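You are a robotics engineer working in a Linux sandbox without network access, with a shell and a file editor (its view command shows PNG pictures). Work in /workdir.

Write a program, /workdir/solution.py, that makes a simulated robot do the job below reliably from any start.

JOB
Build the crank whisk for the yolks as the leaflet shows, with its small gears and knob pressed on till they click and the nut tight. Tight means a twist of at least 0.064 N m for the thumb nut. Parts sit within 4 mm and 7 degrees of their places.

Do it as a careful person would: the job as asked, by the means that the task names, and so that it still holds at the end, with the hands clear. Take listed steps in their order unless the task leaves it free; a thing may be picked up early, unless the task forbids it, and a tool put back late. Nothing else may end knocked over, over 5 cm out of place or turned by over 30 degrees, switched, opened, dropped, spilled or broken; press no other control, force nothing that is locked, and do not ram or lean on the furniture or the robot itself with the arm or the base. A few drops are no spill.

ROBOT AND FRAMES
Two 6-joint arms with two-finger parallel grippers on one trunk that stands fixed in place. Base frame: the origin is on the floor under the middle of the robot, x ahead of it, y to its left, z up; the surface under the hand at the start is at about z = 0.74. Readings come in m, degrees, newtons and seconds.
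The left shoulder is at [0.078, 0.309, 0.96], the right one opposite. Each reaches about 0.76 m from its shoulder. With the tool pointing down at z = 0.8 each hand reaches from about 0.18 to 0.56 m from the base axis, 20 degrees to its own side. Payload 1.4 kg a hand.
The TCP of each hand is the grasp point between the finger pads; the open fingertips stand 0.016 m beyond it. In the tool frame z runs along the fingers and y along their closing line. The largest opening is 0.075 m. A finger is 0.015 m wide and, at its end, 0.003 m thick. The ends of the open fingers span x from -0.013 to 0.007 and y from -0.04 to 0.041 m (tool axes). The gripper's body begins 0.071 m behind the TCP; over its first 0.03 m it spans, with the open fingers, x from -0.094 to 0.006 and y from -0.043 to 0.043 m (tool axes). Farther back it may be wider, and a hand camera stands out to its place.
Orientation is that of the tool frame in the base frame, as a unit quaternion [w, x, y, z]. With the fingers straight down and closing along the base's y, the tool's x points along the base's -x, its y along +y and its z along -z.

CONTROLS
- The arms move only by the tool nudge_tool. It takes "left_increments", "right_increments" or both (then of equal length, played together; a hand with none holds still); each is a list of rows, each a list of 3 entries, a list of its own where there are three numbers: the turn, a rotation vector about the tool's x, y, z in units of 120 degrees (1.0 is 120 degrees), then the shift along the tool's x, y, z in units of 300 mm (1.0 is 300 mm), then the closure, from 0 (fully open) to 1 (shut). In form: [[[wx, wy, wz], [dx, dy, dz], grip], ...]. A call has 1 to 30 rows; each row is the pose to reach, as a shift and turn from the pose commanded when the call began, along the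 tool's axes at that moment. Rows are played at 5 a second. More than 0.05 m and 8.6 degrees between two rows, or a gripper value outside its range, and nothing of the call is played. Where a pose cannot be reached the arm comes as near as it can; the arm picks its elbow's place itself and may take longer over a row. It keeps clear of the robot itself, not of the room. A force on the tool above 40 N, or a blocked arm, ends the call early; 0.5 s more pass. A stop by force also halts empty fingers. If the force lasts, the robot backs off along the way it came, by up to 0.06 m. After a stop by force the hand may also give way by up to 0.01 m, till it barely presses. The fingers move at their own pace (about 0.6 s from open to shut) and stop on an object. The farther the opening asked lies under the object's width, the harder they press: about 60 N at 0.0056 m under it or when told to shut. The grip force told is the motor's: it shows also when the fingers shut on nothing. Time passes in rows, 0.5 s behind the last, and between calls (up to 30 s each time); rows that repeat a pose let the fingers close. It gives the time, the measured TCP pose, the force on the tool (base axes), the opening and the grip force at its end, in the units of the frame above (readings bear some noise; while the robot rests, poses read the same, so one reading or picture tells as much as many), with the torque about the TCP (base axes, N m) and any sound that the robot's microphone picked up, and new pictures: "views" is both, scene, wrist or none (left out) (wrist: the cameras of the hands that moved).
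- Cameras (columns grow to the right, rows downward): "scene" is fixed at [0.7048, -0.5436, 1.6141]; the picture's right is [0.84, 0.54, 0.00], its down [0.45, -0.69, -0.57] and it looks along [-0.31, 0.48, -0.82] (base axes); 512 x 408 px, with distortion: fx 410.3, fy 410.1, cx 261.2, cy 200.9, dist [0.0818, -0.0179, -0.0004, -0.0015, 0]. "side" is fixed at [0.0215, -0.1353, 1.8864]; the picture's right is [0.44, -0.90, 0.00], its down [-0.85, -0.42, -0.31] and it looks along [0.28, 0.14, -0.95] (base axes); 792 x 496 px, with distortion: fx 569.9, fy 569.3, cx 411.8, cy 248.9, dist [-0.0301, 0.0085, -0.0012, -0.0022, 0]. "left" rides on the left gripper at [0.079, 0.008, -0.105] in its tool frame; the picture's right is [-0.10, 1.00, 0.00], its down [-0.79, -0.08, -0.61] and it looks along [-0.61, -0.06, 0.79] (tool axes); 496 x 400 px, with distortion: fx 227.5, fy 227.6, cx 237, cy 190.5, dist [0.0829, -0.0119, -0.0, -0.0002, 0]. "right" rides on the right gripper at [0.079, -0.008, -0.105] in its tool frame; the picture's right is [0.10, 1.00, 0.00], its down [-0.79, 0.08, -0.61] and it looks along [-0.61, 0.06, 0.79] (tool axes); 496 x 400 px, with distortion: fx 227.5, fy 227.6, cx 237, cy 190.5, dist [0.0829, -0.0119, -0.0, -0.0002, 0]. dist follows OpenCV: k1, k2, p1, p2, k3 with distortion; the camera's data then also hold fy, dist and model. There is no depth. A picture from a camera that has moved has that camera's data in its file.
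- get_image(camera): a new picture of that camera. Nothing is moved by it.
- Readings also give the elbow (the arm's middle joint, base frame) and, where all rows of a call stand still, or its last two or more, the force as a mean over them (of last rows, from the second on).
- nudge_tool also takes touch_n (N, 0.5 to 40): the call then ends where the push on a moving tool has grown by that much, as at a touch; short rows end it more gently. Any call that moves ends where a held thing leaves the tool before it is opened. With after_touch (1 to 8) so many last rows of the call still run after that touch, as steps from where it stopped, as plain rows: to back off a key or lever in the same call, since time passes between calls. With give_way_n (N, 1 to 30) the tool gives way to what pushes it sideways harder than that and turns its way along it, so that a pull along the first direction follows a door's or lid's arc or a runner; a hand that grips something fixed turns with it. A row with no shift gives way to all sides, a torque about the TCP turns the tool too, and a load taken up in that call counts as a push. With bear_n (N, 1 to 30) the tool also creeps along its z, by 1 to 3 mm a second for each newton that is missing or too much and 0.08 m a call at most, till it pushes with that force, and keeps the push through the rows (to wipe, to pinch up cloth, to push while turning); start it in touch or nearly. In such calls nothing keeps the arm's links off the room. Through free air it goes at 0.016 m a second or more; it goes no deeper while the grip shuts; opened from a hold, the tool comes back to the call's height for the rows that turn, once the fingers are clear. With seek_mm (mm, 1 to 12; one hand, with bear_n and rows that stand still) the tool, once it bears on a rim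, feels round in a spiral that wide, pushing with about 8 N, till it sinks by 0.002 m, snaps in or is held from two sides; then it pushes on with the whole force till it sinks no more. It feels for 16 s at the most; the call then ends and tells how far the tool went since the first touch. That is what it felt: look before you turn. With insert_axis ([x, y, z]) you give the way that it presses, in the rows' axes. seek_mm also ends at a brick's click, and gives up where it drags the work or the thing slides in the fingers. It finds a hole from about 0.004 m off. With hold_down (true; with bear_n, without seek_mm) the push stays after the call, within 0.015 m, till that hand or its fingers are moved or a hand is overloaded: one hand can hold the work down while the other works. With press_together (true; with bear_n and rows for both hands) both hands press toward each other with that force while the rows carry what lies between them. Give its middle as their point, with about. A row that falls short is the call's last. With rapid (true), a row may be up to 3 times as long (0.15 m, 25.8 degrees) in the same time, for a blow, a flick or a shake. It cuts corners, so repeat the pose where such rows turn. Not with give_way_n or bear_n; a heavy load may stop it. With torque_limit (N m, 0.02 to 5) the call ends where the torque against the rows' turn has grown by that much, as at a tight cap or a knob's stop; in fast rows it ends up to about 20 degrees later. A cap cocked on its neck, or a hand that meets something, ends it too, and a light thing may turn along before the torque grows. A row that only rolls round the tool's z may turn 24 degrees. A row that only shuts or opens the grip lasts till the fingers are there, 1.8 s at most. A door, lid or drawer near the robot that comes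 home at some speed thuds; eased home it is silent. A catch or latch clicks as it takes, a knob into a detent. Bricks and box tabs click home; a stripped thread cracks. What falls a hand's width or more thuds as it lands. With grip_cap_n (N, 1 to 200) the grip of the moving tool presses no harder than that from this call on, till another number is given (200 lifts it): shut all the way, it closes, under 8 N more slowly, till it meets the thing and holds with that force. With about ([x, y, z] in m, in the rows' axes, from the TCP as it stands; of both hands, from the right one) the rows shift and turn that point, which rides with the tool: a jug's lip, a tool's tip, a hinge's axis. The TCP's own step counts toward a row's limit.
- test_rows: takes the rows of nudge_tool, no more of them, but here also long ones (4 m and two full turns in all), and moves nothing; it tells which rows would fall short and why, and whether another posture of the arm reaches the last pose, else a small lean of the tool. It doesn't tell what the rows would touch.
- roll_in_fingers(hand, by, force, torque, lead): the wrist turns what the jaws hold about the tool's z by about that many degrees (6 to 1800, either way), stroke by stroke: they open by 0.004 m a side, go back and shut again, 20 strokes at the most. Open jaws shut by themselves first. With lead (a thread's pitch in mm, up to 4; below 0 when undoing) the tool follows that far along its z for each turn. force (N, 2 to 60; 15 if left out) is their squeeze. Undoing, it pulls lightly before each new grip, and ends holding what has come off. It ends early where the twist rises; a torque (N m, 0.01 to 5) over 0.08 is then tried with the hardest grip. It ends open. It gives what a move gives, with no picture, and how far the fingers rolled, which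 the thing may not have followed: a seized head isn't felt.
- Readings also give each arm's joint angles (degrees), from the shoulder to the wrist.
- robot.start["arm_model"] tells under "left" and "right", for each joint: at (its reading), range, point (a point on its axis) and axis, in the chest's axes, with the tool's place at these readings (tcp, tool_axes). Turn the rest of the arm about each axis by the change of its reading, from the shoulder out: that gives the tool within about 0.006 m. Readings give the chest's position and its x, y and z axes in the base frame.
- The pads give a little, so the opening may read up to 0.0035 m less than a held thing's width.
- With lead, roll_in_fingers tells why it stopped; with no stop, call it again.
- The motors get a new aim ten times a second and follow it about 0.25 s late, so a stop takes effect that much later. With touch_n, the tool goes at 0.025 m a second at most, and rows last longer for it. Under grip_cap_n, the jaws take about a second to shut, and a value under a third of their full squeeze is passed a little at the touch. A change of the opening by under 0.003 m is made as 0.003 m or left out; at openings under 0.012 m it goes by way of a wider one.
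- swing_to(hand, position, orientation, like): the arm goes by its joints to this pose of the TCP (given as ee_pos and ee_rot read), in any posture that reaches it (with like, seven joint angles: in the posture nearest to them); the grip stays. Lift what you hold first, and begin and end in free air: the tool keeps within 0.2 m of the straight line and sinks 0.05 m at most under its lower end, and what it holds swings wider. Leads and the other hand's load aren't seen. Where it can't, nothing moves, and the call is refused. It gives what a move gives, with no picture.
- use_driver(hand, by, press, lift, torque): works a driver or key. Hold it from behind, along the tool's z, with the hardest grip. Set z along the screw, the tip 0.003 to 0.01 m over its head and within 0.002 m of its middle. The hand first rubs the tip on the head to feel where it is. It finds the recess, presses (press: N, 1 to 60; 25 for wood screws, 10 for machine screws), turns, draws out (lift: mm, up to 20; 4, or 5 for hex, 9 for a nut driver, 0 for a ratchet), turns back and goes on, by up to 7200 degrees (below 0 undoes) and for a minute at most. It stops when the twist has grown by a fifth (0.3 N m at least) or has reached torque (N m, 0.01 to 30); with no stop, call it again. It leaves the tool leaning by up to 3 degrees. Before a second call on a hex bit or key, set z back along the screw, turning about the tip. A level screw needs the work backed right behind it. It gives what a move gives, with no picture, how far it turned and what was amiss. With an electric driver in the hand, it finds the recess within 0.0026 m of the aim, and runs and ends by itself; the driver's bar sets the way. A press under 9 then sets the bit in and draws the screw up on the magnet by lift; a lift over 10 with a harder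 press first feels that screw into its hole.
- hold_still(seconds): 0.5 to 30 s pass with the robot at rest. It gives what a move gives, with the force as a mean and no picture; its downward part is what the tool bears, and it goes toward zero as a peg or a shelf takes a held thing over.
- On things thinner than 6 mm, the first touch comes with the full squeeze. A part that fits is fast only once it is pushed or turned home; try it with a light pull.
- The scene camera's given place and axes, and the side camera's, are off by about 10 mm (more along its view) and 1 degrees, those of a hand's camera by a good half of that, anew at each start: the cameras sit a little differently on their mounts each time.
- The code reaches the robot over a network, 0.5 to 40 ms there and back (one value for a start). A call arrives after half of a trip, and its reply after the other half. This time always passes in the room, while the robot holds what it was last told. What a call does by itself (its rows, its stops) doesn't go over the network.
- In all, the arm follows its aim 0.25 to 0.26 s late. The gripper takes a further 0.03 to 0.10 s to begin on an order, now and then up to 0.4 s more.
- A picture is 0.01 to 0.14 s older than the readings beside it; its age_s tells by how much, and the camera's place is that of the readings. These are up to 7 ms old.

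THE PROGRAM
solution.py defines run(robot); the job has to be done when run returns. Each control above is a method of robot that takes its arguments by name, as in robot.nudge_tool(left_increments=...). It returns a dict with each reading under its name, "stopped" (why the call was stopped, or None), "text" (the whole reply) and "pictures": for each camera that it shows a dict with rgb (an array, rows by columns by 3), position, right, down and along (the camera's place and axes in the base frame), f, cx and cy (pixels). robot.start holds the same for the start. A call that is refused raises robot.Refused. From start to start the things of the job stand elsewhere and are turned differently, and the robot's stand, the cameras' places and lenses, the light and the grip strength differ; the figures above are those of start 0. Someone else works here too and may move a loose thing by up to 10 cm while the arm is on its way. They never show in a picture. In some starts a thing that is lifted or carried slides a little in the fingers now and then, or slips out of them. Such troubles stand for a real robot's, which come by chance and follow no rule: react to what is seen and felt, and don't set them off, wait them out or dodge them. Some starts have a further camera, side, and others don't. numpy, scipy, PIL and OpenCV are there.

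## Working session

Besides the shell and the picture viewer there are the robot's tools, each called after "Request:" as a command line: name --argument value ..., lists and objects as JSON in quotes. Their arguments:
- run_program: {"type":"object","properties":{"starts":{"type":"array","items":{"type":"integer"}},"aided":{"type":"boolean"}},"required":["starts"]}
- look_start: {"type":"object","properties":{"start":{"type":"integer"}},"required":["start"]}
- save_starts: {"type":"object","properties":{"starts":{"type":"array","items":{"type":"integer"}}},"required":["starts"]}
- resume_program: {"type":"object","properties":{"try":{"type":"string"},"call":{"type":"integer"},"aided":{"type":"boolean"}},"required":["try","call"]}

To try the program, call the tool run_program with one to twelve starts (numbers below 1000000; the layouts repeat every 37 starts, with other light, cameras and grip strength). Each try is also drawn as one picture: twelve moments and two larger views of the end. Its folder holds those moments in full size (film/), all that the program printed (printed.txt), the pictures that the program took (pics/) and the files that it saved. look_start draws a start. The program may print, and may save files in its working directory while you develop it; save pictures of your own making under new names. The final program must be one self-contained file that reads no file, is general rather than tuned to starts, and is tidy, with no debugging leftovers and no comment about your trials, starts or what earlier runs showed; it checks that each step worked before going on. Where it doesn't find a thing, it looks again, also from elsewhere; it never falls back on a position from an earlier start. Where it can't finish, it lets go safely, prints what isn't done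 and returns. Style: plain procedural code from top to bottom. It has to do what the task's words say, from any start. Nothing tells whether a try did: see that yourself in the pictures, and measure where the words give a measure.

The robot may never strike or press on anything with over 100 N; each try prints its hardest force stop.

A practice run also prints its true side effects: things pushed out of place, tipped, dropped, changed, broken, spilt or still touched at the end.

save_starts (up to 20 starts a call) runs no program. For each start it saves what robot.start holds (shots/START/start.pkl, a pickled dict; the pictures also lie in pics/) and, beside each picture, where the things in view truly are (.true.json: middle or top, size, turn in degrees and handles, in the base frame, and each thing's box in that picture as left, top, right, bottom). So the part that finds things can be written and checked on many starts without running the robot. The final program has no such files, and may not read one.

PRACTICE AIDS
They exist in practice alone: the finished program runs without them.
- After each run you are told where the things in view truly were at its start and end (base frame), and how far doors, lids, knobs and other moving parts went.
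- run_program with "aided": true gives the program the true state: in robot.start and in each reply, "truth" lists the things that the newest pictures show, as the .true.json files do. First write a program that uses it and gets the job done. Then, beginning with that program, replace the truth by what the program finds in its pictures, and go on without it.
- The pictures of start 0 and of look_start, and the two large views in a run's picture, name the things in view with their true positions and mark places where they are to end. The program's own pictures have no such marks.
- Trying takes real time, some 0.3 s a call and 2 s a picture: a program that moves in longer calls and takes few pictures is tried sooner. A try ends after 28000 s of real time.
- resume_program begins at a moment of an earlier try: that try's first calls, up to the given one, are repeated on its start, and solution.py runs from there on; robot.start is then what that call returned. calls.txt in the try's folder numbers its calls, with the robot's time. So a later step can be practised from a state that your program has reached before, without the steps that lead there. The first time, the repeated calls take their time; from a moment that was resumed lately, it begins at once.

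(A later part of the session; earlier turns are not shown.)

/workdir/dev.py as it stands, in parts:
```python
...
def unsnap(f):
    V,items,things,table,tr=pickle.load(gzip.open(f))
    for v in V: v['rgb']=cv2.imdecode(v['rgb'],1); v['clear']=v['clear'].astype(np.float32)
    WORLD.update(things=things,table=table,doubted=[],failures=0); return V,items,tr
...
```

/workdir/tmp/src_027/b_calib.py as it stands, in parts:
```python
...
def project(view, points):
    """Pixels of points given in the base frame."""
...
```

Request:
run_program --starts '[17,18,19,26,27,28,29,30,31,32]' --aided true

```text
start 17: the program ran to its end; ended at 2110 s after 999 calls; force stops 0; side effects: none; picture: runs/030_start17/film.png
truly, at the start (base frame, m): beating bowl middle [0.359, 0.158, 0.784], turned -96.0 degrees; wire beater middle [0.47, 0.292, 0.755], turned -95.0 degrees; wire beater middle [0.269, 0.4, 0.764], turned -106.0 degrees; gear lid middle [0.473, 0.477, 0.789], turned -79.0 degrees; drive gear middle [0.527, -0.264, 0.774], turned -135.0 degrees; gear cover middle [0.528, -0.018, 0.767], turned -96.0 degrees; crank arm middle [0.387, -0.009, 0.76], turned -55.0 degrees; small gear middle [0.221, 0.007, 0.748], turned -166.0 degrees; small gear middle [0.23, 0.063, 0.748], turned -58.0 degrees; thumb nut middle [0.555, -0.176, 0.757], turned -159.0 degrees; crank knob middle [0.214, -0.212, 0.752], turned -69.0 degrees; gear board middle [0.428, -0.126, 0.745], turned -86.0 degrees; beater board middle [0.39, 0.482, 0.753], turned -91.0 degrees
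truly, at the end (base frame, m): beating bowl middle [0.36, 0.159, 0.784], turned -96.0 degrees; wire beater middle [0.341, 0.141, 0.796], turned 24.0 degrees; wire beater middle [0.347, 0.182, 0.796], turned 129.0 degrees; gear lid middle [0.365, 0.185, 0.857], turned -100.0 degrees; drive gear middle [0.385, 0.155, 0.859], turned -20.0 degrees; gear cover middle [0.36, 0.159, 0.85], turned -99.0 degrees; crank arm middle [0.363, 0.144, 0.878], turned -154.0 degrees; small gear middle [0.34, 0.142, 0.842], turned 112.0 degrees; thumb nut middle [0.385, 0.155, 0.893], turned -90.0 degrees; crank knob middle [0.333, 0.129, 0.891], turned -160.0 degrees; beater board middle [0.39, 0.482, 0.753], turned -91.0 degrees

start 18: the program ran to its end; ended at 2426 s after 1160 calls; force stops 0; side effects: none; picture: runs/030_start18/film.png
truly, at the start (base frame, m): beating bowl middle [0.554, 0.251, 0.784], turned -96.0 degrees; wire beater middle [0.408, 0.305, 0.755], turned 140.0 degrees; wire beater middle [0.443, 0.604, 0.758], turned -98.0 degrees; gear lid middle [0.648, 0.508, 0.789], turned -101.0 degrees; drive gear middle [0.464, -0.254, 0.772], turned 84.0 degrees; gear cover middle [0.684, -0.18, 0.766], turned -58.0 degrees; crank arm middle [0.419, 0.135, 0.75], turned 6.0 degrees; small gear middle [0.682, -0.027, 0.758], turned 141.0 degrees; small gear middle [0.51, -0.023, 0.758], turned 107.0 degrees; thumb nut middle [0.448, -0.051, 0.757], turned 91.0 degrees; crank knob middle [0.52, 0.126, 0.752], turned 18.0 degrees
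truly, at the end (base frame, m): beating bowl middle [0.48, 0.223, 0.784], turned 153.0 degrees; wire beater middle [0.506, 0.227, 0.796], turned 121.0 degrees; wire beater middle [0.47, 0.247, 0.796], turned 115.0 degrees; gear lid middle [0.503, 0.21, 0.857], turned 149.0 degrees; drive gear middle [0.467, 0.202, 0.859], turned -165.0 degrees; gear cover middle [0.479, 0.224, 0.85], turned 149.0 degrees; crank arm middle [0.464, 0.227, 0.878], turned 96.0 degrees; small gear middle [0.507, 0.226, 0.842], turned -9.0 degrees; small gear middle [0.471, 0.248, 0.842], turned -11.0 degrees; thumb nut middle [0.467, 0.202, 0.893], turned 66.0 degrees; crank knob middle [0.461, 0.261, 0.891], turned 115.0 degrees

start 19: the program ran to its end; ended at 2436 s after 1159 calls; force stops 0; side effects: none; picture: runs/030_start19/film.png
truly, at the start (base frame, m): beating bowl middle [0.522, 0.11, 0.784], turned -91.0 degrees; wire beater middle [0.358, 0.329, 0.755], turned -175.0 degrees; wire beater middle [0.439, 0.255, 0.755], turned -40.0 degrees; gear lid middle [0.58, 0.373, 0.789], turned 24.0 degrees; drive gear middle [0.397, -0.315, 0.772], turned -19.0 degrees; gear cover middle [0.628, -0.063, 0.766], turned -15.0 degrees; crank arm middle [0.394, -0.073, 0.76], turned 116.0 degrees; small gear middle [0.698, -0.237, 0.75], turned 118.0 degrees; small gear middle [0.324, 0.013, 0.748], turned 114.0 degrees; thumb nut middle [0.501, -0.285, 0.757], turned -3.0 degrees; crank knob middle [0.668, -0.313, 0.752], turned 38.0 degrees
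truly, at the end (base frame, m): beating bowl middle [0.399, 0.117, 0.784], turned 153.0 degrees; wire beater middle [0.388, 0.141, 0.796], turned 107.0 degrees; wire beater middle [0.425, 0.121, 0.796], turned 114.0 degrees; gear lid middle [0.422, 0.103, 0.857], turned 151.0 degrees; drive gear middle [0.387, 0.094, 0.859], turned 104.0 degrees; gear cover middle [0.399, 0.117, 0.85], turned 150.0 degrees; crank arm middle [0.383, 0.119, 0.878], turned 99.0 degrees; small gear middle [0.425, 0.121, 0.842], turned -67.0 degrees; small gear middle [0.389, 0.141, 0.842], turned -110.0 degrees; thumb nut middle [0.387, 0.094, 0.893], turned 45.0 degrees; crank knob middle [0.378, 0.152, 0.891], turned -71.0 degrees; beater board middle [0.511, 0.447, 0.753], turned -70.0 degrees

start 26: the program ran to its end; ended at 2375 s after 1171 calls; force stops 0; side effects: none; picture: runs/030_start26/film.png
truly, at the start (base frame, m): beating bowl middle [0.534, 0.166, 0.784], turned -95.0 degrees; wire beater middle [0.484, 0.321, 0.765], turned -172.0 degrees; wire beater middle [0.705, 0.216, 0.756], turned 58.0 degrees; gear lid middle [0.614, 0.487, 0.789], turned -29.0 degrees; drive gear middle [0.65, -0.233, 0.776], turned -176.0 degrees; gear cover middle [0.625, -0.106, 0.767], turned -88.0 degrees; crank arm middle [0.466, 0.001, 0.757], turned 83.0 degrees; small gear middle [0.457, -0.247, 0.758], turned -18.0 degrees; small gear middle [0.347, 0.059, 0.748], turned 110.0 degrees; thumb nut middle [0.596, -0.327, 0.747], turned -98.0 degrees; crank knob middle [0.327, -0.185, 0.752], turned -46.0 degrees; beater board middle [0.497, 0.432, 0.753], turned -92.0 degrees
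truly, at the end (base frame, m): beating bowl middle [0.439, 0.159, 0.784], turned -178.0 degrees; wire beater middle [0.418, 0.174, 0.796], turned 112.0 degrees; wire beater middle [0.459, 0.175, 0.796], turned 33.0 degrees; gear lid middle [0.465, 0.159, 0.857], turned -179.0 degrees; drive gear middle [0.439, 0.134, 0.859], turned -136.0 degrees; gear cover middle [0.438, 0.158, 0.85], turned -179.0 degrees; crank arm middle [0.423, 0.153, 0.878], turned 127.0 degrees; small gear middle [0.46, 0.174, 0.842], turned 108.0 degrees; small gear middle [0.418, 0.175, 0.842], turned -74.0 degrees; thumb nut middle [0.439, 0.134, 0.893], turned -156.0 degrees; crank knob middle [0.403, 0.18, 0.891], turned 99.0 degrees; beater board middle [0.497, 0.432, 0.753], turned -92.0 degrees

start 27: the program ran to its end; ended at 2556 s after 1281 calls; force stops 0; side effects: none; picture: runs/030_start27/film.png
truly, at the start (base frame, m): beating bowl middle [0.498, 0.23, 0.784], turned -90.0 degrees; wire beater middle [0.608, 0.3, 0.755], turned -11.0 degrees; wire beater middle [0.348, 0.225, 0.755], turned 97.0 degrees; gear lid middle [0.585, 0.519, 0.789], turned -88.0 degrees; drive gear middle [0.486, -0.196, 0.772], turned 85.0 degrees; gear cover middle [0.615, 0.017, 0.767], turned -61.0 degrees; crank arm middle [0.377, -0.202, 0.756], turned -85.0 degrees; small gear middle [0.44, 0.332, 0.748], turned 6.0 degrees; small gear middle [0.552, -0.235, 0.748], turned 13.0 degrees; thumb nut middle [0.32, 0.024, 0.747], turned -159.0 degrees; crank knob middle [0.447, -0.102, 0.762], turned 30.0 degrees; beater board middle [0.535, 0.516, 0.753], turned -88.0 degrees
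truly, at the end (base frame, m): beating bowl middle [0.461, 0.164, 0.784], turned 29.0 degrees; wire beater middle [0.487, 0.161, 0.796], turned 103.0 degrees; wire beater middle [0.451, 0.14, 0.796], turned 104.0 degrees; gear lid middle [0.437, 0.151, 0.857], turned 31.0 degrees; drive gear middle [0.447, 0.187, 0.859], turned -165.0 degrees; gear cover middle [0.46, 0.165, 0.85], turned 31.0 degrees; crank arm middle [0.47, 0.176, 0.878], turned -27.0 degrees; small gear middle [0.487, 0.162, 0.842], turned 149.0 degrees; small gear middle [0.451, 0.141, 0.842], turned 121.0 degrees; thumb nut middle [0.447, 0.186, 0.893], turned 65.0 degrees; crank knob middle [0.5, 0.161, 0.891], turned 66.0 degrees; beater board middle [0.535, 0.516, 0.753], turned -88.0 degrees

start 28: the program ran to its end; ended at 1900 s after 897 calls; force stops 0; side effects: none; picture: runs/030_start28/film.png
truly, at the start (base frame, m): beating bowl middle [0.393, 0.127, 0.784], turned -90.0 degrees; wire beater middle [0.543, 0.336, 0.763], turned 69.0 degrees; wire beater middle [0.523, 0.176, 0.755], turned -33.0 degrees; gear lid middle [0.464, 0.529, 0.789], turned -95.0 degrees; drive gear middle [0.582, -0.288, 0.776], turned 114.0 degrees; gear cover middle [0.5, -0.085, 0.767], turned -110.0 degrees; crank arm middle [0.238, 0.155, 0.75], turned -118.0 degrees; small gear middle [0.482, -0.249, 0.758], turned -130.0 degrees; small gear middle [0.383, -0.336, 0.748], turned -137.0 degrees; thumb nut middle [0.316, -0.346, 0.747], turned 169.0 degrees; crank knob middle [0.278, 0.051, 0.752], turned 173.0 degrees; gear board middle [0.426, -0.179, 0.745], turned -83.0 degrees; beater board middle [0.409, 0.45, 0.753], turned -87.0 degrees
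truly, at the end (base frame, m): beating bowl middle [0.393, 0.128, 0.784], turned -90.0 degrees; wire beater middle [0.377, 0.107, 0.796], turned 16.0 degrees; wire beater middle [0.378, 0.149, 0.796], turned 112.0 degrees; gear lid middle [0.393, 0.155, 0.857], turned -90.0 degrees; drive gear middle [0.419, 0.129, 0.859], turned 161.0 degrees; gear cover middle [0.394, 0.128, 0.85], turned -90.0 degrees; crank arm middle [0.398, 0.114, 0.878], turned -144.0 degrees; small gear middle [0.378, 0.149, 0.842], turned 128.0 degrees; small gear middle [0.377, 0.107, 0.842], turned -98.0 degrees; thumb nut middle [0.418, 0.129, 0.893], turned 86.0 degrees; crank knob middle [0.371, 0.095, 0.891], turned -133.0 degrees; beater board middle [0.409, 0.45, 0.753], turned -87.0 degrees; gear board middle [0.426, -0.179, 0.745], turned -83.0 degrees

start 29: the program ran to its end; ended at 2416 s after 1168 calls; force stops 0; side effects: none; picture: runs/030_start29/film.png
truly, at the start (base frame, m): beating bowl middle [0.525, 0.205, 0.784], turned -92.0 degrees; wire beater middle [0.376, 0.484, 0.756], turned 91.0 degrees; wire beater middle [0.333, 0.284, 0.755], turned 123.0 degrees; gear lid middle [0.635, 0.525, 0.789], turned -150.0 degrees; drive gear middle [0.582, -0.248, 0.766], turned -65.0 degrees; gear cover middle [0.632, 0.01, 0.767], turned -176.0 degrees; crank arm middle [0.365, 0.121, 0.75], turned 166.0 degrees; small gear middle [0.338, -0.214, 0.748], turned 54.0 degrees; small gear middle [0.49, -0.043, 0.758], turned 92.0 degrees; thumb nut middle [0.485, -0.2, 0.757], turned -55.0 degrees; crank knob middle [0.634, -0.093, 0.762], turned -23.0 degrees; gear board middle [0.534, -0.077, 0.745], turned -87.0 degrees; beater board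 middle [0.546, 0.464, 0.753], turned -86.0 degrees
truly, at the end (base frame, m): beating bowl middle [0.453, 0.225, 0.784], turned 152.0 degrees; wire beater middle [0.442, 0.249, 0.796], turned 115.0 degrees; wire beater middle [0.48, 0.229, 0.796], turned 109.0 degrees; gear lid middle [0.477, 0.212, 0.857], turned 152.0 degrees; drive gear middle [0.442, 0.202, 0.859], turned -38.0 degrees; gear cover middle [0.452, 0.225, 0.85], turned 153.0 degrees; crank arm middle [0.44, 0.227, 0.878], turned 93.0 degrees; small gear middle [0.443, 0.249, 0.842], turned 69.0 degrees; small gear middle [0.48, 0.229, 0.842], turned -23.0 degrees; thumb nut middle [0.441, 0.203, 0.893], turned -176.0 degrees; crank knob middle [0.438, 0.261, 0.891], turned 85.0 degrees; beater board middle [0.546, 0.464, 0.753], turned -86.0 degrees

start 30: the program ran to its end; ended at 1985 s after 984 calls; force stops 0; side effects: none; picture: runs/030_start30/film.png
truly, at the start (base frame, m): beating bowl middle [0.519, 0.16, 0.784], turned -72.0 degrees; wire beater middle [0.345, 0.287, 0.755], turned 77.0 degrees; wire beater middle [0.344, 0.16, 0.755], turned -162.0 degrees; gear lid middle [0.581, 0.385, 0.789], turned 180.0 degrees; drive gear middle [0.659, -0.168, 0.776], turned 44.0 degrees; gear cover middle [0.52, -0.035, 0.767], turned -2.0 degrees; crank arm middle [0.335, -0.078, 0.75], turned -80.0 degrees; small gear middle [0.406, -0.187, 0.758], turned 7.0 degrees; small gear middle [0.397, -0.018, 0.758], turned 80.0 degrees; thumb nut middle [0.37, 0.089, 0.747], turned 90.0 degrees; crank knob middle [0.471, -0.245, 0.762], turned -112.0 degrees; beater board middle [0.552, 0.483, 0.753], turned -99.0 degrees
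truly, at the end (base frame, m): beating bowl middle [0.465, 0.191, 0.784], turned 147.0 degrees; wire beater middle [0.455, 0.216, 0.796], turned 32.0 degrees; wire beater middle [0.492, 0.193, 0.796], turned 100.0 degrees; gear lid middle [0.488, 0.177, 0.857], turned 149.0 degrees; drive gear middle [0.451, 0.169, 0.859], turned 79.0 degrees; gear cover middle [0.464, 0.192, 0.85], turned 152.0 degrees; crank arm middle [0.45, 0.194, 0.878], turned 92.0 degrees; small gear middle [0.454, 0.215, 0.842], turned 5.0 degrees; small gear middle [0.492, 0.193, 0.842], turned -67.0 degrees; thumb nut middle [0.452, 0.169, 0.893], turned 33.0 degrees; crank knob middle [0.449, 0.228, 0.891], turned 178.0 degrees; beater board middle [0.552, 0.483, 0.753], turned -99.0 degrees

start 31: the program ran to its end; ended at 2170 s after 1080 calls; force stops 0; side effects: none; picture: runs/030_start31/film.png
truly, at the start (base frame, m): beating bowl middle [0.478, 0.156, 0.784], turned -91.0 degrees; wire beater middle [0.554, 0.267, 0.755], turned 36.0 degrees; wire beater middle [0.341, 0.05, 0.755], turned -9.0 degrees; gear lid middle [0.586, 0.446, 0.789], turned 169.0 degrees; drive gear middle [0.625, -0.285, 0.776], turned 79.0 degrees; gear cover middle [0.612, -0.094, 0.767], turned -34.0 degrees; crank arm middle [0.457, -0.093, 0.76], turned 136.0 degrees; small gear middle [0.313, -0.084, 0.748], turned 130.0 degrees; small gear middle [0.496, -0.292, 0.758], turned -177.0 degrees; thumb nut middle [0.43, -0.285, 0.757], turned -47.0 degrees; crank knob middle [0.358, 0.013, 0.752], turned -66.0 degrees; beater board middle [0.514, 0.435, 0.753], turned -91.0 degrees
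truly, at the end (base frame, m): beating bowl middle [0.451, 0.16, 0.784], turned 151.0 degrees; wire beater middle [0.44, 0.183, 0.796], turned 107.0 degrees; wire beater middle [0.478, 0.164, 0.796], turned 105.0 degrees; gear lid middle [0.476, 0.147, 0.857], turned 154.0 degrees; drive gear middle [0.44, 0.136, 0.859], turned 124.0 degrees; gear cover middle [0.452, 0.16, 0.85], turned 153.0 degrees; crank arm middle [0.436, 0.161, 0.878], turned 99.0 degrees; small gear middle [0.478, 0.164, 0.842], turned -1.0 degrees; small gear middle [0.439, 0.182, 0.842], turned -151.0 degrees; thumb nut middle [0.441, 0.136, 0.893], turned -177.0 degrees; crank knob middle [0.431, 0.194, 0.891], turned -43.0 degrees; beater board middle [0.514, 0.435, 0.753], turned -91.0 degrees

start 32: the program ran to its end; ended at 2065 s after 992 calls; force stops 0; side effects: none; picture: runs/030_start32/film.png
truly, at the start (base frame, m): beating bowl middle [0.498, 0.23, 0.784], turned -90.0 degrees; wire beater middle [0.373, 0.291, 0.755], turned -90.0 degrees; wire beater middle [0.498, 0.369, 0.765], turned -87.0 degrees; gear lid middle [0.545, 0.6, 0.789], turned 154.0 degrees; drive gear middle [0.428, -0.202, 0.772], turned 68.0 degrees; gear cover middle [0.624, 0.04, 0.767], turned -101.0 degrees; crank arm middle [0.668, -0.126, 0.76], turned 76.0 degrees; small gear middle [0.399, 0.23, 0.748], turned -151.0 degrees; small gear middle [0.394, 0.132, 0.748], turned -51.0 degrees; thumb nut middle [0.584, -0.226, 0.747], turned 147.0 degrees; crank knob middle [0.44, 0.132, 0.752], turned -74.0 degrees; gear board middle [0.518, -0.05, 0.745], turned -90.0 degrees
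truly, at the end (base frame, m): beating bowl middle [0.429, -0.045, 0.794], turned 151.0 degrees; wire beater middle [0.419, -0.021, 0.806], turned 99.0 degrees; wire beater middle [0.456, -0.042, 0.806], turned 60.0 degrees; gear lid middle [0.453, -0.059, 0.867], turned 150.0 degrees; drive gear middle [0.417, -0.067, 0.869], turned 20.0 degrees; gear cover middle [0.43, -0.045, 0.86], turned 151.0 degrees; crank arm middle [0.416, -0.042, 0.888], turned 93.0 degrees; small gear middle [0.42, -0.021, 0.852], turned -174.0 degrees; small gear middle [0.457, -0.042, 0.852], turned 80.0 degrees; thumb nut middle [0.417, -0.067, 0.903], turned 172.0 degrees; crank knob middle [0.414, -0.008, 0.901], turned -29.0 degrees; beater board middle [0.552, 0.491, 0.753], turned -82.0 degrees
```

```bash
cd /workdir && cat B && N=14 ./B 030; for s in runs/030_*; do echo $s; cat $s/printed.txt | head -5; done
```

```text
#!/bin/bash
# B run: brief of a batch
for d in $(ls -dv /workdir/runs/$1_start*); do echo "== $(basename $d) $(tail -1 $d/log.txt | cut -d']' -f1)]"; grep -h 'TROUBLE\|CRASH\|lid twist\|find whisk\|thud\|crack' $d/log.txt | sed -E "s/'attempt', //; s/'fit_part', //; s/; the commanded pose is now the measured one//; s/ \[\('beating.*//" | cut -c1-170 | head -${N:-12}; done
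== 030_start17 [999 356s]
[381 244s] TROUBLE the small gear is no longer where it was ['fetch', 'pick']
[401 250s] TROUBLE the small gear is no longer where it was ['fetch', 'pick']
[412 255s] TROUBLE the small gear is no longer where it was ['fetch', 'pick']
[426 261s] TROUBLE the small gear is no longer where it was ['fetch', 'pick']
[436 265s] TROUBLE the small gear is no longer where it was ['fetch', 'pick']
[991 356s] lid twist 0.6 0.756
== 030_start18 [1160 301s]
[1136 298s] lid twist -3.972 0.82
[1153 301s] lid twist -2.612 0.805
== 030_start19 [1159 376s]
[712 322s] TROUBLE the cover is not in the fingers ['fetch', 'pick']
[752 327s] TROUBLE the cover is not in the fingers ['fetch', 'pick']
[1153 376s] lid twist -0.464 0.886
== 030_start26 [1171 354s]
[469 262s] TROUBLE the small gear cannot be brought home as it is held ['line_up']
[1163 354s] lid twist -0.114 0.822
== 030_start27 [1281 308s]
[486 214s] TROUBLE the small gear cannot be brought home as it is held ['line_up']
[530 227s] TROUBLE the small gear cannot be brought home as it is held ['line_up']
[1274 308s] lid twist -0.412 0.8
== 030_start28 [897 306s]
[889 306s] lid twist 1.365 0.761
== 030_start29 [1168 291s]
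[160 135s] TROUBLE the beater is not in the fingers ['fetch', 'pick']
[1162 291s] lid twist 1.892 0.848
== 030_start30 [984 277s]
[976 277s] lid twist 0.532 0.831
== 030_start31 [1080 307s]
[588 246s] TROUBLE something pushes the fingers off the cover ['fetch', 'pick']
[1073 307s] lid twist 2.873 0.826
== 030_start32 [992 317s]
[985 317s] lid twist 0.197 0.902
runs/030_start17
runs/030_start18
runs/030_start19
runs/030_start26
runs/030_start27
runs/030_start28
runs/030_start29
runs/030_start30
runs/030_start31
runs/030_start32
```

View /workdir/runs/030_start32/film.png

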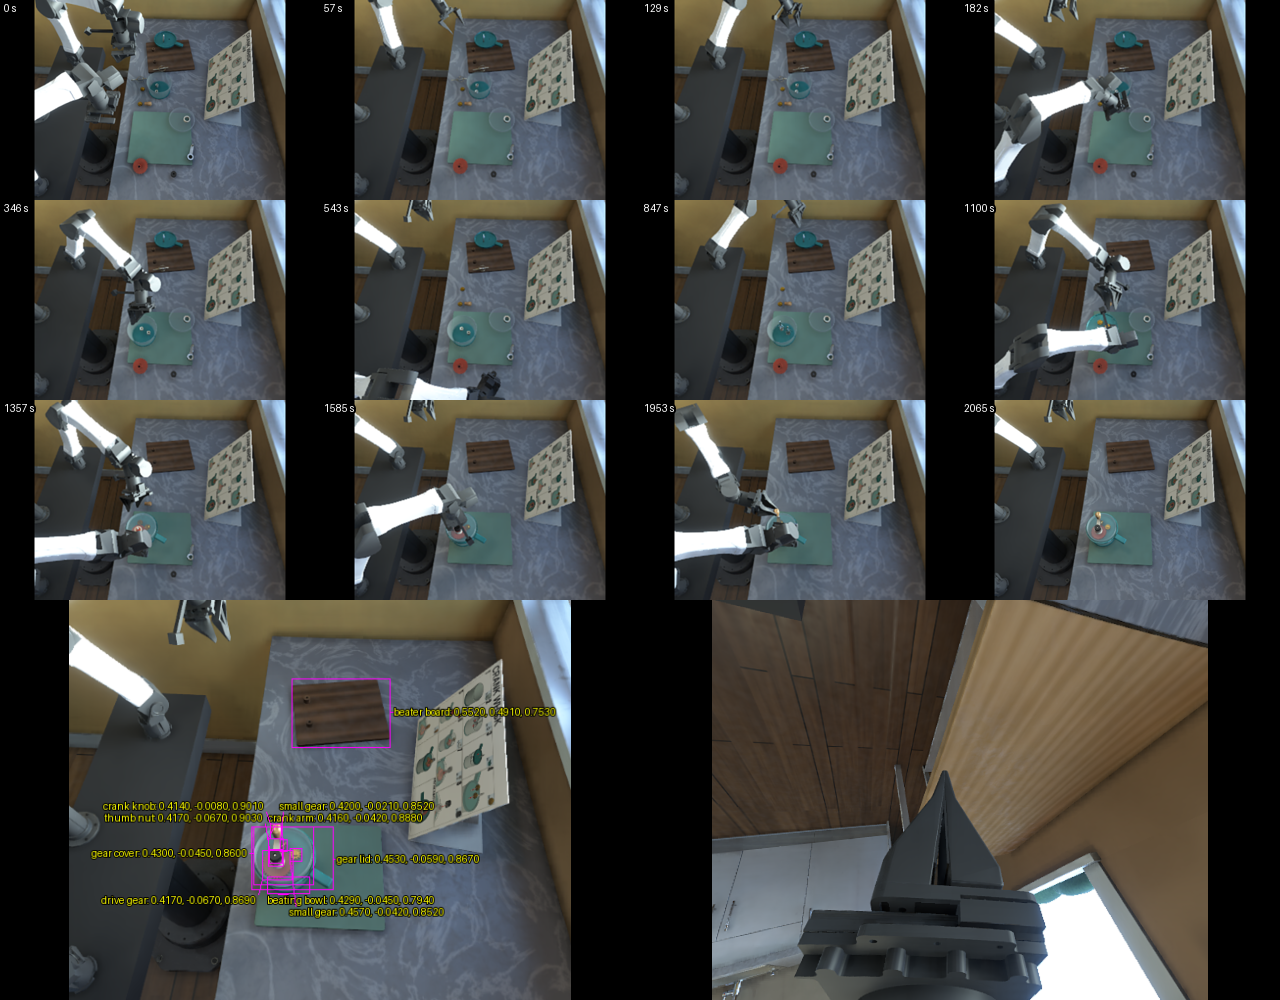

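```bash
cd /workdir && cat L; W=200 ./L 030_start17 360 | head -60; ls runs/030_start17 | grep 's0[34]' | grep jpg
```

```text
#!/bin/bash
# L run-glob [from-call]: show logs
for d in /workdir/runs/$1; do echo "== $(basename $d)"; awk -v n=${2:-0} '{if ($0 ~ /^\[/) {split(substr($1,2),a," "); on=(a[1]+0>=n)}; if (on) print}' $d/log.txt | sed -E 's/ +/ /g; s/\[ /[/g' | cut -c1-${W:-220}; done
== 030_start17
[364 236s] inspect small gear [0.39, 0.4] trust 0.395 moved [0.35 0.13 -0. ] tilt 0.012
[372 239s] seek 0.17 [] {'small gear': ['s1.24']}
[377 242s] inspect small gear [1.77, 1.77] trust 1.771 moved [0.18 -0.17 0. ] tilt 0.017
[377 244s] plan small gear left direct 3.492 cost 3.492 lean 0 take 0.877 own 1.755 
[381 244s] hover small gear 0.0 [0.04 -0.03 0.11]
[381 244s] TROUBLE the small gear is no longer where it was ['attempt', 'fit_part', 'fetch', 'pick']
[388 245s] inspect crank [1.35] trust 1.349 moved [0.52 0.11 0.64] tilt 0.66
[394 245s] > nudge right hand out of reach, approached as far as the arm can: row 15 (row 15: the arm would meet the robot's body; short by 0.006 m and 2.0 degrees)
[394 245s] REACH right [58. 23. 33. -84. 16. 82.] 0.018 0.23 [59. 24. 34. -85. 16. 84.]
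[395 247s] inspect small gear [1.88, 1.88] trust 1.884 moved [-0.2 -0.09 0.03] tilt 0.019
[395 249s] plan small gear left direct 3.792 cost 3.792 lean 0 take 1.177 own 1.755 
[401 250s] hover small gear 0.0 [0.01 -0.1 0.24]
[401 250s] TROUBLE the small gear is no longer where it was ['attempt', 'fit_part', 'fetch', 'pick']
[408 252s] inspect small gear [1.8, 1.8] trust 1.797 moved [-0.03 0.39 -0.01] tilt 0.022
[408 254s] plan small gear left direct 4.01 cost 4.01 lean -6 take 1.241 own 1.869 
[412 255s] hover small gear 0.0 [0.04 -0.05 0.21]
[412 255s] TROUBLE the small gear is no longer where it was ['attempt', 'fit_part', 'fetch', 'pick']
[419 256s] inspect crank [1.29, 1.3] trust 1.298 moved [-0.84 -0.02 0.3 ] tilt 0.429
[423 259s] inspect small gear [1.72, 1.72] trust 1.722 moved [0.78 0.07 -0.04] tilt 0.02
[423 261s] plan small gear left direct 4.282 cost 4.282 lean -12 take 1.481 own 1.777 
[426 261s] hover small gear 0.0 [0.14 -0.03 -0.05]
[426 261s] TROUBLE the small gear is no longer where it was ['attempt', 'fit_part', 'fetch', 'pick']
[433 263s] inspect small gear [2.13, 2.13] trust 2.128 moved [-0.18 -0.44 0.01] tilt 0.031
[433 265s] plan small gear left direct 4.557 cost 4.557 lean -6 take 1.788 own 1.869 
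[436 265s] hover small gear 0.0 [0.08 -0.08 0.05]
[436 265s] TROUBLE the small gear is no longer where it was ['attempt', 'fit_part', 'fetch', 'pick']
[443 268s] inspect small gear [1.92, 1.92] trust 1.922 moved [-0.21 -0.07 0.01] tilt 0.006
[443 270s] plan small gear left direct 4.544 cost 4.544 lean -18 take 1.383 own 2.154 
[446 270s] hover small gear 0.931 [-0.38 0.66 0.01]
[451 270s] gripped small gear gap 20.1 50.2 off [-0. 0.39 -0.63]
[458 272s] base lid 1.229 [0.93 -0.09 0.33] [[-0.1, 0.3, -0.2], [-0.2, -0.8, 0.0]]
[458 272s] hold small gear 1.742 [-0.16 -0.36 0.56 -0.82 0.59 2.86]
[458 272s] room [33.92 30.8 ] [2.02] 1.017
[460 272s] CHECKPOINT over small gear
[465 273s] base lid 1.234 [-0.04 -0.5 0.03] [[-0.3, 0.2, -0.2], [-0.2, -0.4, -0.1]]
[465 274s] hold small gear 1.431 [-0.39 -0.08 -0.1 0.32 -0.69 0.03]
[465 274s] change [0.23 0.86 -0.04 0.58 -0.5 0.03]
[473 274s] sink -2.0 0.494 [0.37 -0.18]
[477 275s] base lid 1.226 [0.19 -0.75 0.51] [[-1.1, 0.8, -0.0], [0.3, 0.0, 0.2]]
[477 275s] hold small gear 1.539 [0.34 -0.76 0.34 -0.22 0.27 -0.14]
[477 275s] insert error [0.58 0.59 0.55 0. ]
[478 275s] press 8 [0.54 1.82 -1.64]
[479 275s] press 13 [0.31 2.44 -2.34]
[480 275s] press 17 [0.38 2.57 -2.85]
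[481 275s] > nudge heard: snap
[481 275s] press 21 [0.4 3.11 -4.44]
[490 276s] base lid 1.313 [-0.96 1.05 -0.07] [[-0.0, 0.4, 0.3], [0.3, 0.4, 0.5]]
[490 276s] check small gear 2.158 [1.04 -0.07 0.42 0. ]
[490 276s] CHECKPOINT before drive gear
[496 280s] inspect drive gear [1.74, 1.79] trust 1.786 moved [0.43 0.01 -0.66] tilt 16.221
[496 282s] plan drive gear right direct 2.357 cost 2.357 lean 36 take 0.493 own 1.408 
[499 282s] hover drive gear 1.961 [0.08 -0.19 -0.01]
[506 282s] gripped drive gear gap 19.0 50.8 off [-0.4 0.11 -1.18]
[512 284s] base lid 1.278 [-0.81 0.01 0.04] [[1.9, -1.0, -0.5], [0.3, 0.3, -0.5]]
[512 284s] hold drive gear 1.425 [-1.39 2.56 -0.7 -1.26 -0.55 -1.23]
[512 284s] room [50.88 39.25] [1.87] 0.46
[515 284s] CHECKPOINT over drive gear
[519 285s] base lid 1.299 [0.17 0.25 0.42] [[1.3, -0.5, 0.1], [0.1, 0.3, -0.2]]
[519 286s] hold drive gear 1.581 [0.49 -0.39 0.37 -0.7 0.22 -0.5 ]
s0302_seatlid.jpg
s0310_checklid.jpg
s0314_inspectsmallgear.jpg
s0318_hoversmallgear.jpg
s0328_seatsmallgear.jpg
s0333_seatsmallgear.jpg
s0345_seatsmallgear.jpg
s0357_checksmallgear.jpg
s0364_inspectsmallgear.jpg
s0377_inspectsmallgear.jpg
s0381_hoversmallgear.jpg
s0388_inspectcrank.jpg
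s0395_inspectsmallgear.jpg
s0401_hoversmallgear.jpg
s0408_inspectsmallgear.jpg
s0412_hoversmallgear.jpg
s0419_inspectcrank.jpg
s0423_inspectsmallgear.jpg
s0426_hoversmallgear.jpg
s0433_inspectsmallgear.jpg
s0436_hoversmallgear.jpg
s0443_inspectsmallgear.jpg
s0446_hoversmallgear.jpg
s0458_seatsmallgear.jpg
s0465_seatsmallgear.jpg
s0477_seatsmallgear.jpg
s0490_checksmallgear.jpg
s0496_inspectdrivegear.jpg
s0499_hoverdrivegear.jpg
```

```bash
cd /workdir && W=200 ./L 030_start19 680 | head -40; W=200 ./L 030_start27 440 | head -70
```

```text
== 030_start19
[680 319s] hover cover 1.583 [0.21 0.63 0.08]
[691 319s] gripped cover gap 32.3 49.2 off [-0.43 -0.02 -1.28]
[696 320s] put cover [-0.77 -0.26 -0.63] gap 32.3
[702 320s] inspect cover [1.58] trust 1.577 moved [-0.27 -0.33 0.62] tilt 0.094
[702 321s] plan cover right direct 2.697 cost 2.697 lean 24 take 0.466 own 1.64 
[706 321s] hover cover 1.483 [0.15 0.35 -0.2 ]
[711 321s] gripped cover gap 32.6 49.0 off [0.22 0.18 0.47]
[712 322s] > nudge stopped in row 6 (right hand): the held thing left the tool; the commanded pose is now the measured one
[712 322s] TROUBLE the cover is not in the fingers ['attempt', 'fit_part', 'fetch', 'pick']
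[727 324s] seek 0.17 [] {'cover': ['c1.49']}
[731 324s] inspect crank [1.35] trust 1.354 moved [0.26 -0.25 0.02] tilt 0.027
[735 325s] inspect cover [1.56] trust 1.561 moved [0.11 0.11 -0.08] tilt 0.118
[740 325s] inspect cover [1.48] trust 1.485 moved [0.42 0.11 0.04] tilt 0.072
[740 326s] plan cover right direct 2.897 cost 2.897 lean 24 take 0.665 own 1.64 
[743 327s] hover cover 1.463 [-0.26 0.38 -0.27]
[751 327s] gripped cover gap 32.6 49.3 off [-0.07 0.26 0.29]
[752 327s] > nudge stopped in row 8 (right hand): the held thing left the tool; the commanded pose is now the measured one
[752 327s] TROUBLE the cover is not in the fingers ['attempt', 'fit_part', 'fetch', 'pick']
[770 329s] seek 0.17 [] {'cover': ['c1.60']}
[774 330s] inspect crank [1.33] trust 1.326 moved [-0.28 -0. -0.02] tilt 0.038
[778 330s] inspect cover [1.52] trust 1.523 moved [-0.22 -0.24 0.01] tilt 0.052
[782 331s] inspect cover [1.5] trust 1.505 moved [0.45 -0.24 -0.15] tilt 0.113
[782 332s] plan cover right direct 2.956 cost 2.956 lean 30 take 0.55 own 1.932 
[785 332s] hover cover 1.473 [-0.09 0.25 -0.26]
[795 332s] gripped cover gap 32.6 49.5 off [-0.22 -0.26 0.59]
[800 333s] base lid 1.167 [0.25 -0.23 0.17] [[-0.1, -0.3, -0.5], [0.3, 0.9, 0.5]]
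[800 334s] hold cover 1.413 [-0.39 0.15 -0.01 0.01 0.03 -0.79]
[800 334s] room [49.9 45.53] [5.17] 0.472
[804 334s] CHECKPOINT over cover
[807 335s] base lid 0.926 [-0.05 0.32 -0.37] [[0.0, 0.1, -0.4], [0.4, 0.9, 0.6]]
[807 335s] hold cover 1.35 [0.21 -0.12 -0.13 -0.15 -0.14 0.14]
[807 335s] change [-0.05 -0.57 0.01 0.25 0.03 0.33]
[817 335s] sink -2.0 1.629 [1.1 1.08]
[821 336s] base lid 0.895 [0.05 0.04 -0.27] [[0.2, -0.1, -0.4], [0.7, 1.1, 0.4]]
[821 336s] hold cover 1.358 [0.12 0.26 -0.42 -0.16 -0.25 -0.27]
[821 336s] insert error [0.68 0.25 0.24 0.64]
[827 338s] base lid 0.798 [0.26 0.01 0.14] [[0.5, 0.4, -1.0], [0.0, 0.4, 0.1]]
[827 338s] check cover 1.542 [0.54 0.29 0.11 -0.26]
[827 338s] CHECKPOINT before crank
== 030_start27
[441 205s] CHECKPOINT over small gear
[446 206s] base lid 1.187 [-0.13 -0.15 -0.68] [[0.2, -0.1, -0.3], [-2.8, -0.4, -0.8]]
[446 206s] hold small gear 2.016 [0.08 0.13 -0.36 0.39 -0.29 -0.13]
[446 206s] change [0.27 0.18 0.36 -0.06 0.5 0.78]
[452 206s] sink -2.0 0.838 [0.27 -0.69]
[456 207s] base lid 1.198 [0.74 -0.74 1.25] [[0.2, 0.1, -0.1], [-1.1, -0.0, -0.4]]
[456 207s] hold small gear 1.722 [0.23 0.69 -0.84 -2.33 -1.05 -0.8 ]
[456 207s] insert error [1.29 1.62 2.39 0. ]
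[457 207s] press 8 [-1.02 0.15 -1.23]
[458 207s] press 13 [-0.82 0.57 -2.22]
[459 207s] > nudge heard: snap
[459 207s] press 17 [-1.32 0.55 -3.54]
[466 209s] base lid 1.278 [-0.73 0.55 0.96] [[-0.2, 1.0, -0.4], [-0.7, -0.1, -0.5]]
[466 209s] check small gear 2.714 [0.72 0.91 1.33 0. ]
[466 209s] CHECKPOINT before small gear
[470 211s] inspect small gear [1.91, 1.91] trust 1.911 moved [0.17 -0.47 0.02] tilt 0.006
[470 212s] plan small gear right direct 5.704 cost 5.704 lean -30 take 1.333 own 1.943 
[473 212s] hover small gear 2.109 [0.01 -0.14 0.04]
[479 213s] gripped small gear gap 20.2 53.9 off [0.51 -0.56 -0.31]
[486 214s] base lid 1.312 [-0.18 -0.33 -0.1 ] [[3.7, 2.2, 1.6], [-0.0, 0.3, 0.5]]
[486 214s] hold small gear 2.297 [-1.78 -3.73 0.77 -2.1 0.1 -1.38]
[486 214s] room [-8.24 -8.24] [2.85] 95.694
[486 214s] TROUBLE the small gear cannot be brought home as it is held ['attempt', 'fit_part', 'line_up']
[495 217s] inspect crank [1.3] trust 1.305 moved [-0.01 -0.27 0.31] tilt 9.104
[500 218s] put small gear [0.19 0.17 -0.4 ] gap 20.0
[508 221s] inspect drive gear [1.61, 1.71] trust 1.706 moved [0.89 0.07 0.84] tilt 12.151
[512 223s] inspect small gear [0.05, 2.06] trust 2.062 moved [4.69 1.62 0.38] tilt 0.015
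[516 224s] inspect small gear [1.36, 1.37] trust 1.374 moved [0.27 -0.23 -1.07] tilt 0.437
[516 225s] plan small gear right direct 6.502 cost 6.502 lean -30 take 2.502 own 1.943 
[520 226s] hover small gear 2.122 [-0.74 -0.98 0.1 ]
[525 226s] gripped small gear gap 20.7 52.8 off [0.81 -0.83 -0.19]
[530 227s] base lid 1.239 [3.64 4.01 0.4 ] [[0.7, -0.9, 1.3], [-2.5, -2.5, -0.8]]
[530 227s] hold small gear 2.399 [0.89 -0.15 0.61 -2.96 -0.45 3.8 ]
[530 227s] room [4.35 -3.17] [1.87] 16.683
[530 227s] TROUBLE the small gear cannot be brought home as it is held ['attempt', 'fit_part', 'line_up']
[537 228s] put small gear [0.01 -0.04 -0.57] gap 20.2
[544 228s] inspect crank [1.4] trust 1.401 moved [0.49 0.02 -0.52] tilt 10.39
[548 230s] inspect small gear [1.85, 1.85] trust 1.852 moved [1.23 -0.2 0.52] tilt 0.006
[548 232s] plan small gear right direct 6.91 cost 6.91 lean 48 take 2.31 own 3.683 
[552 232s] hover small gear 2.052 [-0.86 -0.52 -0.41]
[559 232s] gripped small gear gap 20.2 53.7 off [0.02 -0.58 -0.54]
[565 233s] base lid 1.045 [-4.24 -4.03 -1.3 ] [[0.4, -0.4, 0.1], [0.3, 1.0, -0.2]]
[565 233s] hold small gear 1.558 [0.07 0.2 -0.81 -3.7 0.29 -3.92]
[565 233s] room [65.22 64.03] [1.47] 1.268
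[569 234s] CHECKPOINT over small gear
[574 235s] base lid 1.042 [0.43 0.1 1.27] [[-0.2, -0.4, 0.1], [0.6, 1.0, -0.8]]
[574 235s] hold small gear 1.826 [0.12 -0.27 -0.32 -0.66 -0.17 0.04]
[574 235s] change [-0.39 -0.51 0.13 0.43 0.27 -0.8 ]
[582 235s] sink -2.0 1.304 [-0.29 0.01]
[586 236s] base lid 1.009 [0.48 0.84 0.25] [[0.2, -1.0, 0.4], [0.6, 0.1, -1.6]]
[586 236s] hold small gear 1.482 [-0.77 0.72 1.21 -0.28 -2.45 -0. ]
[586 236s] insert error [1.49 1.49 2.72 0. ]
[594 238s] base lid 1.175 [-0.89 0.03 -0.41] [[-0.1, 0.6, -0.2], [0.0, -0.2, 0.0]]
[594 238s] check small gear 2.416 [1.11 1.41 0.4 0. ]
[601 238s] press 8 [-0.34 -0.82 -1.03]
[602 238s] press 13 [0.71 -1.52 -1.69]
[603 238s] > nudge heard: snap
[603 238s] press 17 [0.62 -1.48 -2.88]
[609 239s] base lid 1.132 [1.41 -1.17 -0.4 ] [[-0.0, 0.1, 0.0], [0.2, -0.1, -0.0]]
[609 239s] check small gear 2.658 [1.17 0.4 1.21 0. ]
[609 239s] CHECKPOINT before drive gear
[616 243s] inspect drive gear [1.15, 1.26] trust 1.256 moved [-0.17 -0.85 -0.37] tilt 11.174
[616 245s] plan drive gear right direct 2.674 cost 2.674 lean 48 take 0.479 own 1.734 
[620 245s] hover drive gear 1.96 [-0.22 0.22 -0.08]
[625 245s] gripped drive gear gap 19.8 53.4 off [-0.15 -0.15 -0.85]
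[630 246s] base lid 1.167 [-0.08 0.22 0.14] [[-0.0, -1.2, -1.4], [-0.1, 0.8, 0.4]]
[630 247s] hold drive gear 1.558 [-1.52 1.91 -0.16 -9.85 0.78 -8.83]
[630 247s] room [50.42 40.98] [2.83] 0.447
[633 247s] CHECKPOINT over drive gear
```

```bash
cd /workdir && cat dev.py mont.py; python3 mont.py tmp/m.png 2 1 runs/030_start17/s0381_hover*.jpg runs/030_start17/s0401_hover*.jpg runs/030_start17/s0436_hover*.jpg runs/030_start17/s0446_hover*.jpg; python3 - <<'E'
from dev import *
V,items,*_=unsnap('runs/030_start17/s0381_hoversmallgear.pgz')
v=V[0]; im=np.concatenate([v['rgb'],(v['rgb']*(0.3+0.7*v['clear'][...,None])).astype(np.uint8)],1)
cv2.imwrite('tmp/m2.png',im[...,::-1]); print(project(v,items[0][1][:3,3]))
E
```

```text
import glob,pickle,time,sys,os
for _f in sorted(glob.glob('/workdir/src/[a-y]_*.py')): exec(compile(open(_f).read(),_f,'exec'))
np.set_printoptions(precision=2,suppress=True,linewidth=170)
WORLD.update(floor=TABLE,random=np.random.default_rng(0),things=[],doubted=[],failures=0)
def note(*a): pass
def snap(*a,**k): pass
def reset():
    for h in SIDE: ARMS[h]=dict(errors=ERROR_MEAN.copy(),held=None)
def bgr(im): return cv2.cvtColor(im,cv2.COLOR_RGB2BGR)
def tile(ims,cols,path='/workdir/tmp/a.png'):
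    H=max(i.shape[0] for i in ims); W=max(i.shape[1] for i in ims); rows=(len(ims)+cols-1)//cols
    M=np.zeros((rows*H,cols*W,3),np.uint8)
    for k,i in enumerate(ims): M[k//cols*H:k//cols*H+i.shape[0],k%cols*W:k%cols*W+i.shape[1]]=i if i.ndim==3 else i[...,None]
    cv2.imwrite(path,bgr(M))
def show_err(h):
    e=ARMS[h]['errors']; sc=np.r_[[1000]*3,[57.3]*9,[1000]*3,[57.3]*7,1]; at=0 if h=='left' else 23
    print(h,e*sc); print('  +-',np.sqrt(np.diag(WORLD['doubt']))[at:at+23]*sc)
def virt(v,P,size,px=300,gamma=.75):
    """upright virtual pinhole view centred on P"""
    eye=v['camera'][:3,3]; d=unit(P-eye); r=unit(np.cross(d,UP)); dn=np.cross(d,r); a=(np.arange(px)-px/2+.5)*size/px
    uv=project(v,P+a[None,:,None]*r+a[:,None,None]*dn).astype(np.float32)
    im=cv2.remap(v['rgb'],uv,None,cv2.INTER_CUBIC); im=(255*(im/255)**gamma).astype(np.uint8)
    def to(Q):
        X=np.asarray(Q)-eye; X=X/(X@d)[...,None]*np.linalg.norm(P-eye); return np.stack([X@r,X@dn],-1)*px/size+px/2-.5
    return im,to
def overlay(v,solids,pose,size,px=300,covers=(),centre=None,label=''):
    P,_=part_edges(solids,pose,v,covers); c=(P.min(0)+P.max(0))/2 if centre is None else centre
    im,to=virt(v,c,size,px)
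    for p in to(P): cv2.circle(im,tuple(np.round(p*8).astype(int)),6,(255,0,255),-1,cv2.LINE_AA,3)
    cv2.putText(im,label,(3,12),0,.4,(255,255,0)); return im
def load(name):
    D=pickle.load(open(name,'rb')); V,tr,E=D[:3]; reset()
    for h in SIDE: ARMS[h]['errors']=E[h][0] if isinstance(E[h],tuple) else E[h]; ARMS[h]['mount']=None
    for v in V: v['clear']=clear_area(v); v.setdefault('tag','survey')
    return V,tr
import gzip
def unsnap(f):
    V,items,things,table,tr=pickle.load(gzip.open(f))
    for v in V: v['rgb']=cv2.imdecode(v['rgb'],1); v['clear']=v['clear'].astype(np.float32)
    WORLD.update(things=things,table=table,doubted=[],failures=0); return V,items,tr
def true_pose(kind,tr):
    name,off={'bowl':('beating bowl',(0,0,.044)),'lid':('gear lid',(-.0267,0,.0393)),'crank':('crank arm',(.025,0,.01))}[kind]
    T=[t for t in tr if t['name']==name]
    if not T: return None
    R=yaw_turn(T[0]['yaw']); return frame(R,np.array(T[0]['centre'])-R@off)
def unck(run,call):
    W,A,T=pickle.load(open(f'/workdir/runs/{run}/ck_{call}.pkl','rb')); WORLD.update(W); ARMS.update(A); WORLD.setdefault('failures',0); WORLD.pop('trees',None)
import sys,cv2,numpy as np
# usage: mont.py out cols scale files...
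out=sys.argv[1]; cols=int(sys.argv[2]); sc=float(sys.argv[3]); fs=sys.argv[4:]
ims=[]
for f in fs:
    crop=None
    if '@' in f: f,c=f.split('@'); crop=list(map(int,c.split(',')))
    im=cv2.imread(f)
    if crop: im=im[crop[1]:crop[3],crop[0]:crop[2]]
    im=cv2.resize(im,None,fx=sc,fy=sc,interpolation=cv2.INTER_CUBIC if sc>=1 else cv2.INTER_AREA)
    cv2.putText(im,f.split('/')[-1][:-4],(4,14),0,0.5,(0,255,255),1); ims.append(im)
H=max(i.shape[0] for i in ims); W=max(i.shape[1] for i in ims)
rows=(len(ims)+cols-1)//cols
M=np.zeros((rows*H,cols*W,3),np.uint8)
for k,i in enumerate(ims): M[k//cols*H:k//cols*H+i.shape[0],k%cols*W:k%cols*W+i.shape[1]]=i
cv2.imwrite(out,M)
[242.88 135.88]
```

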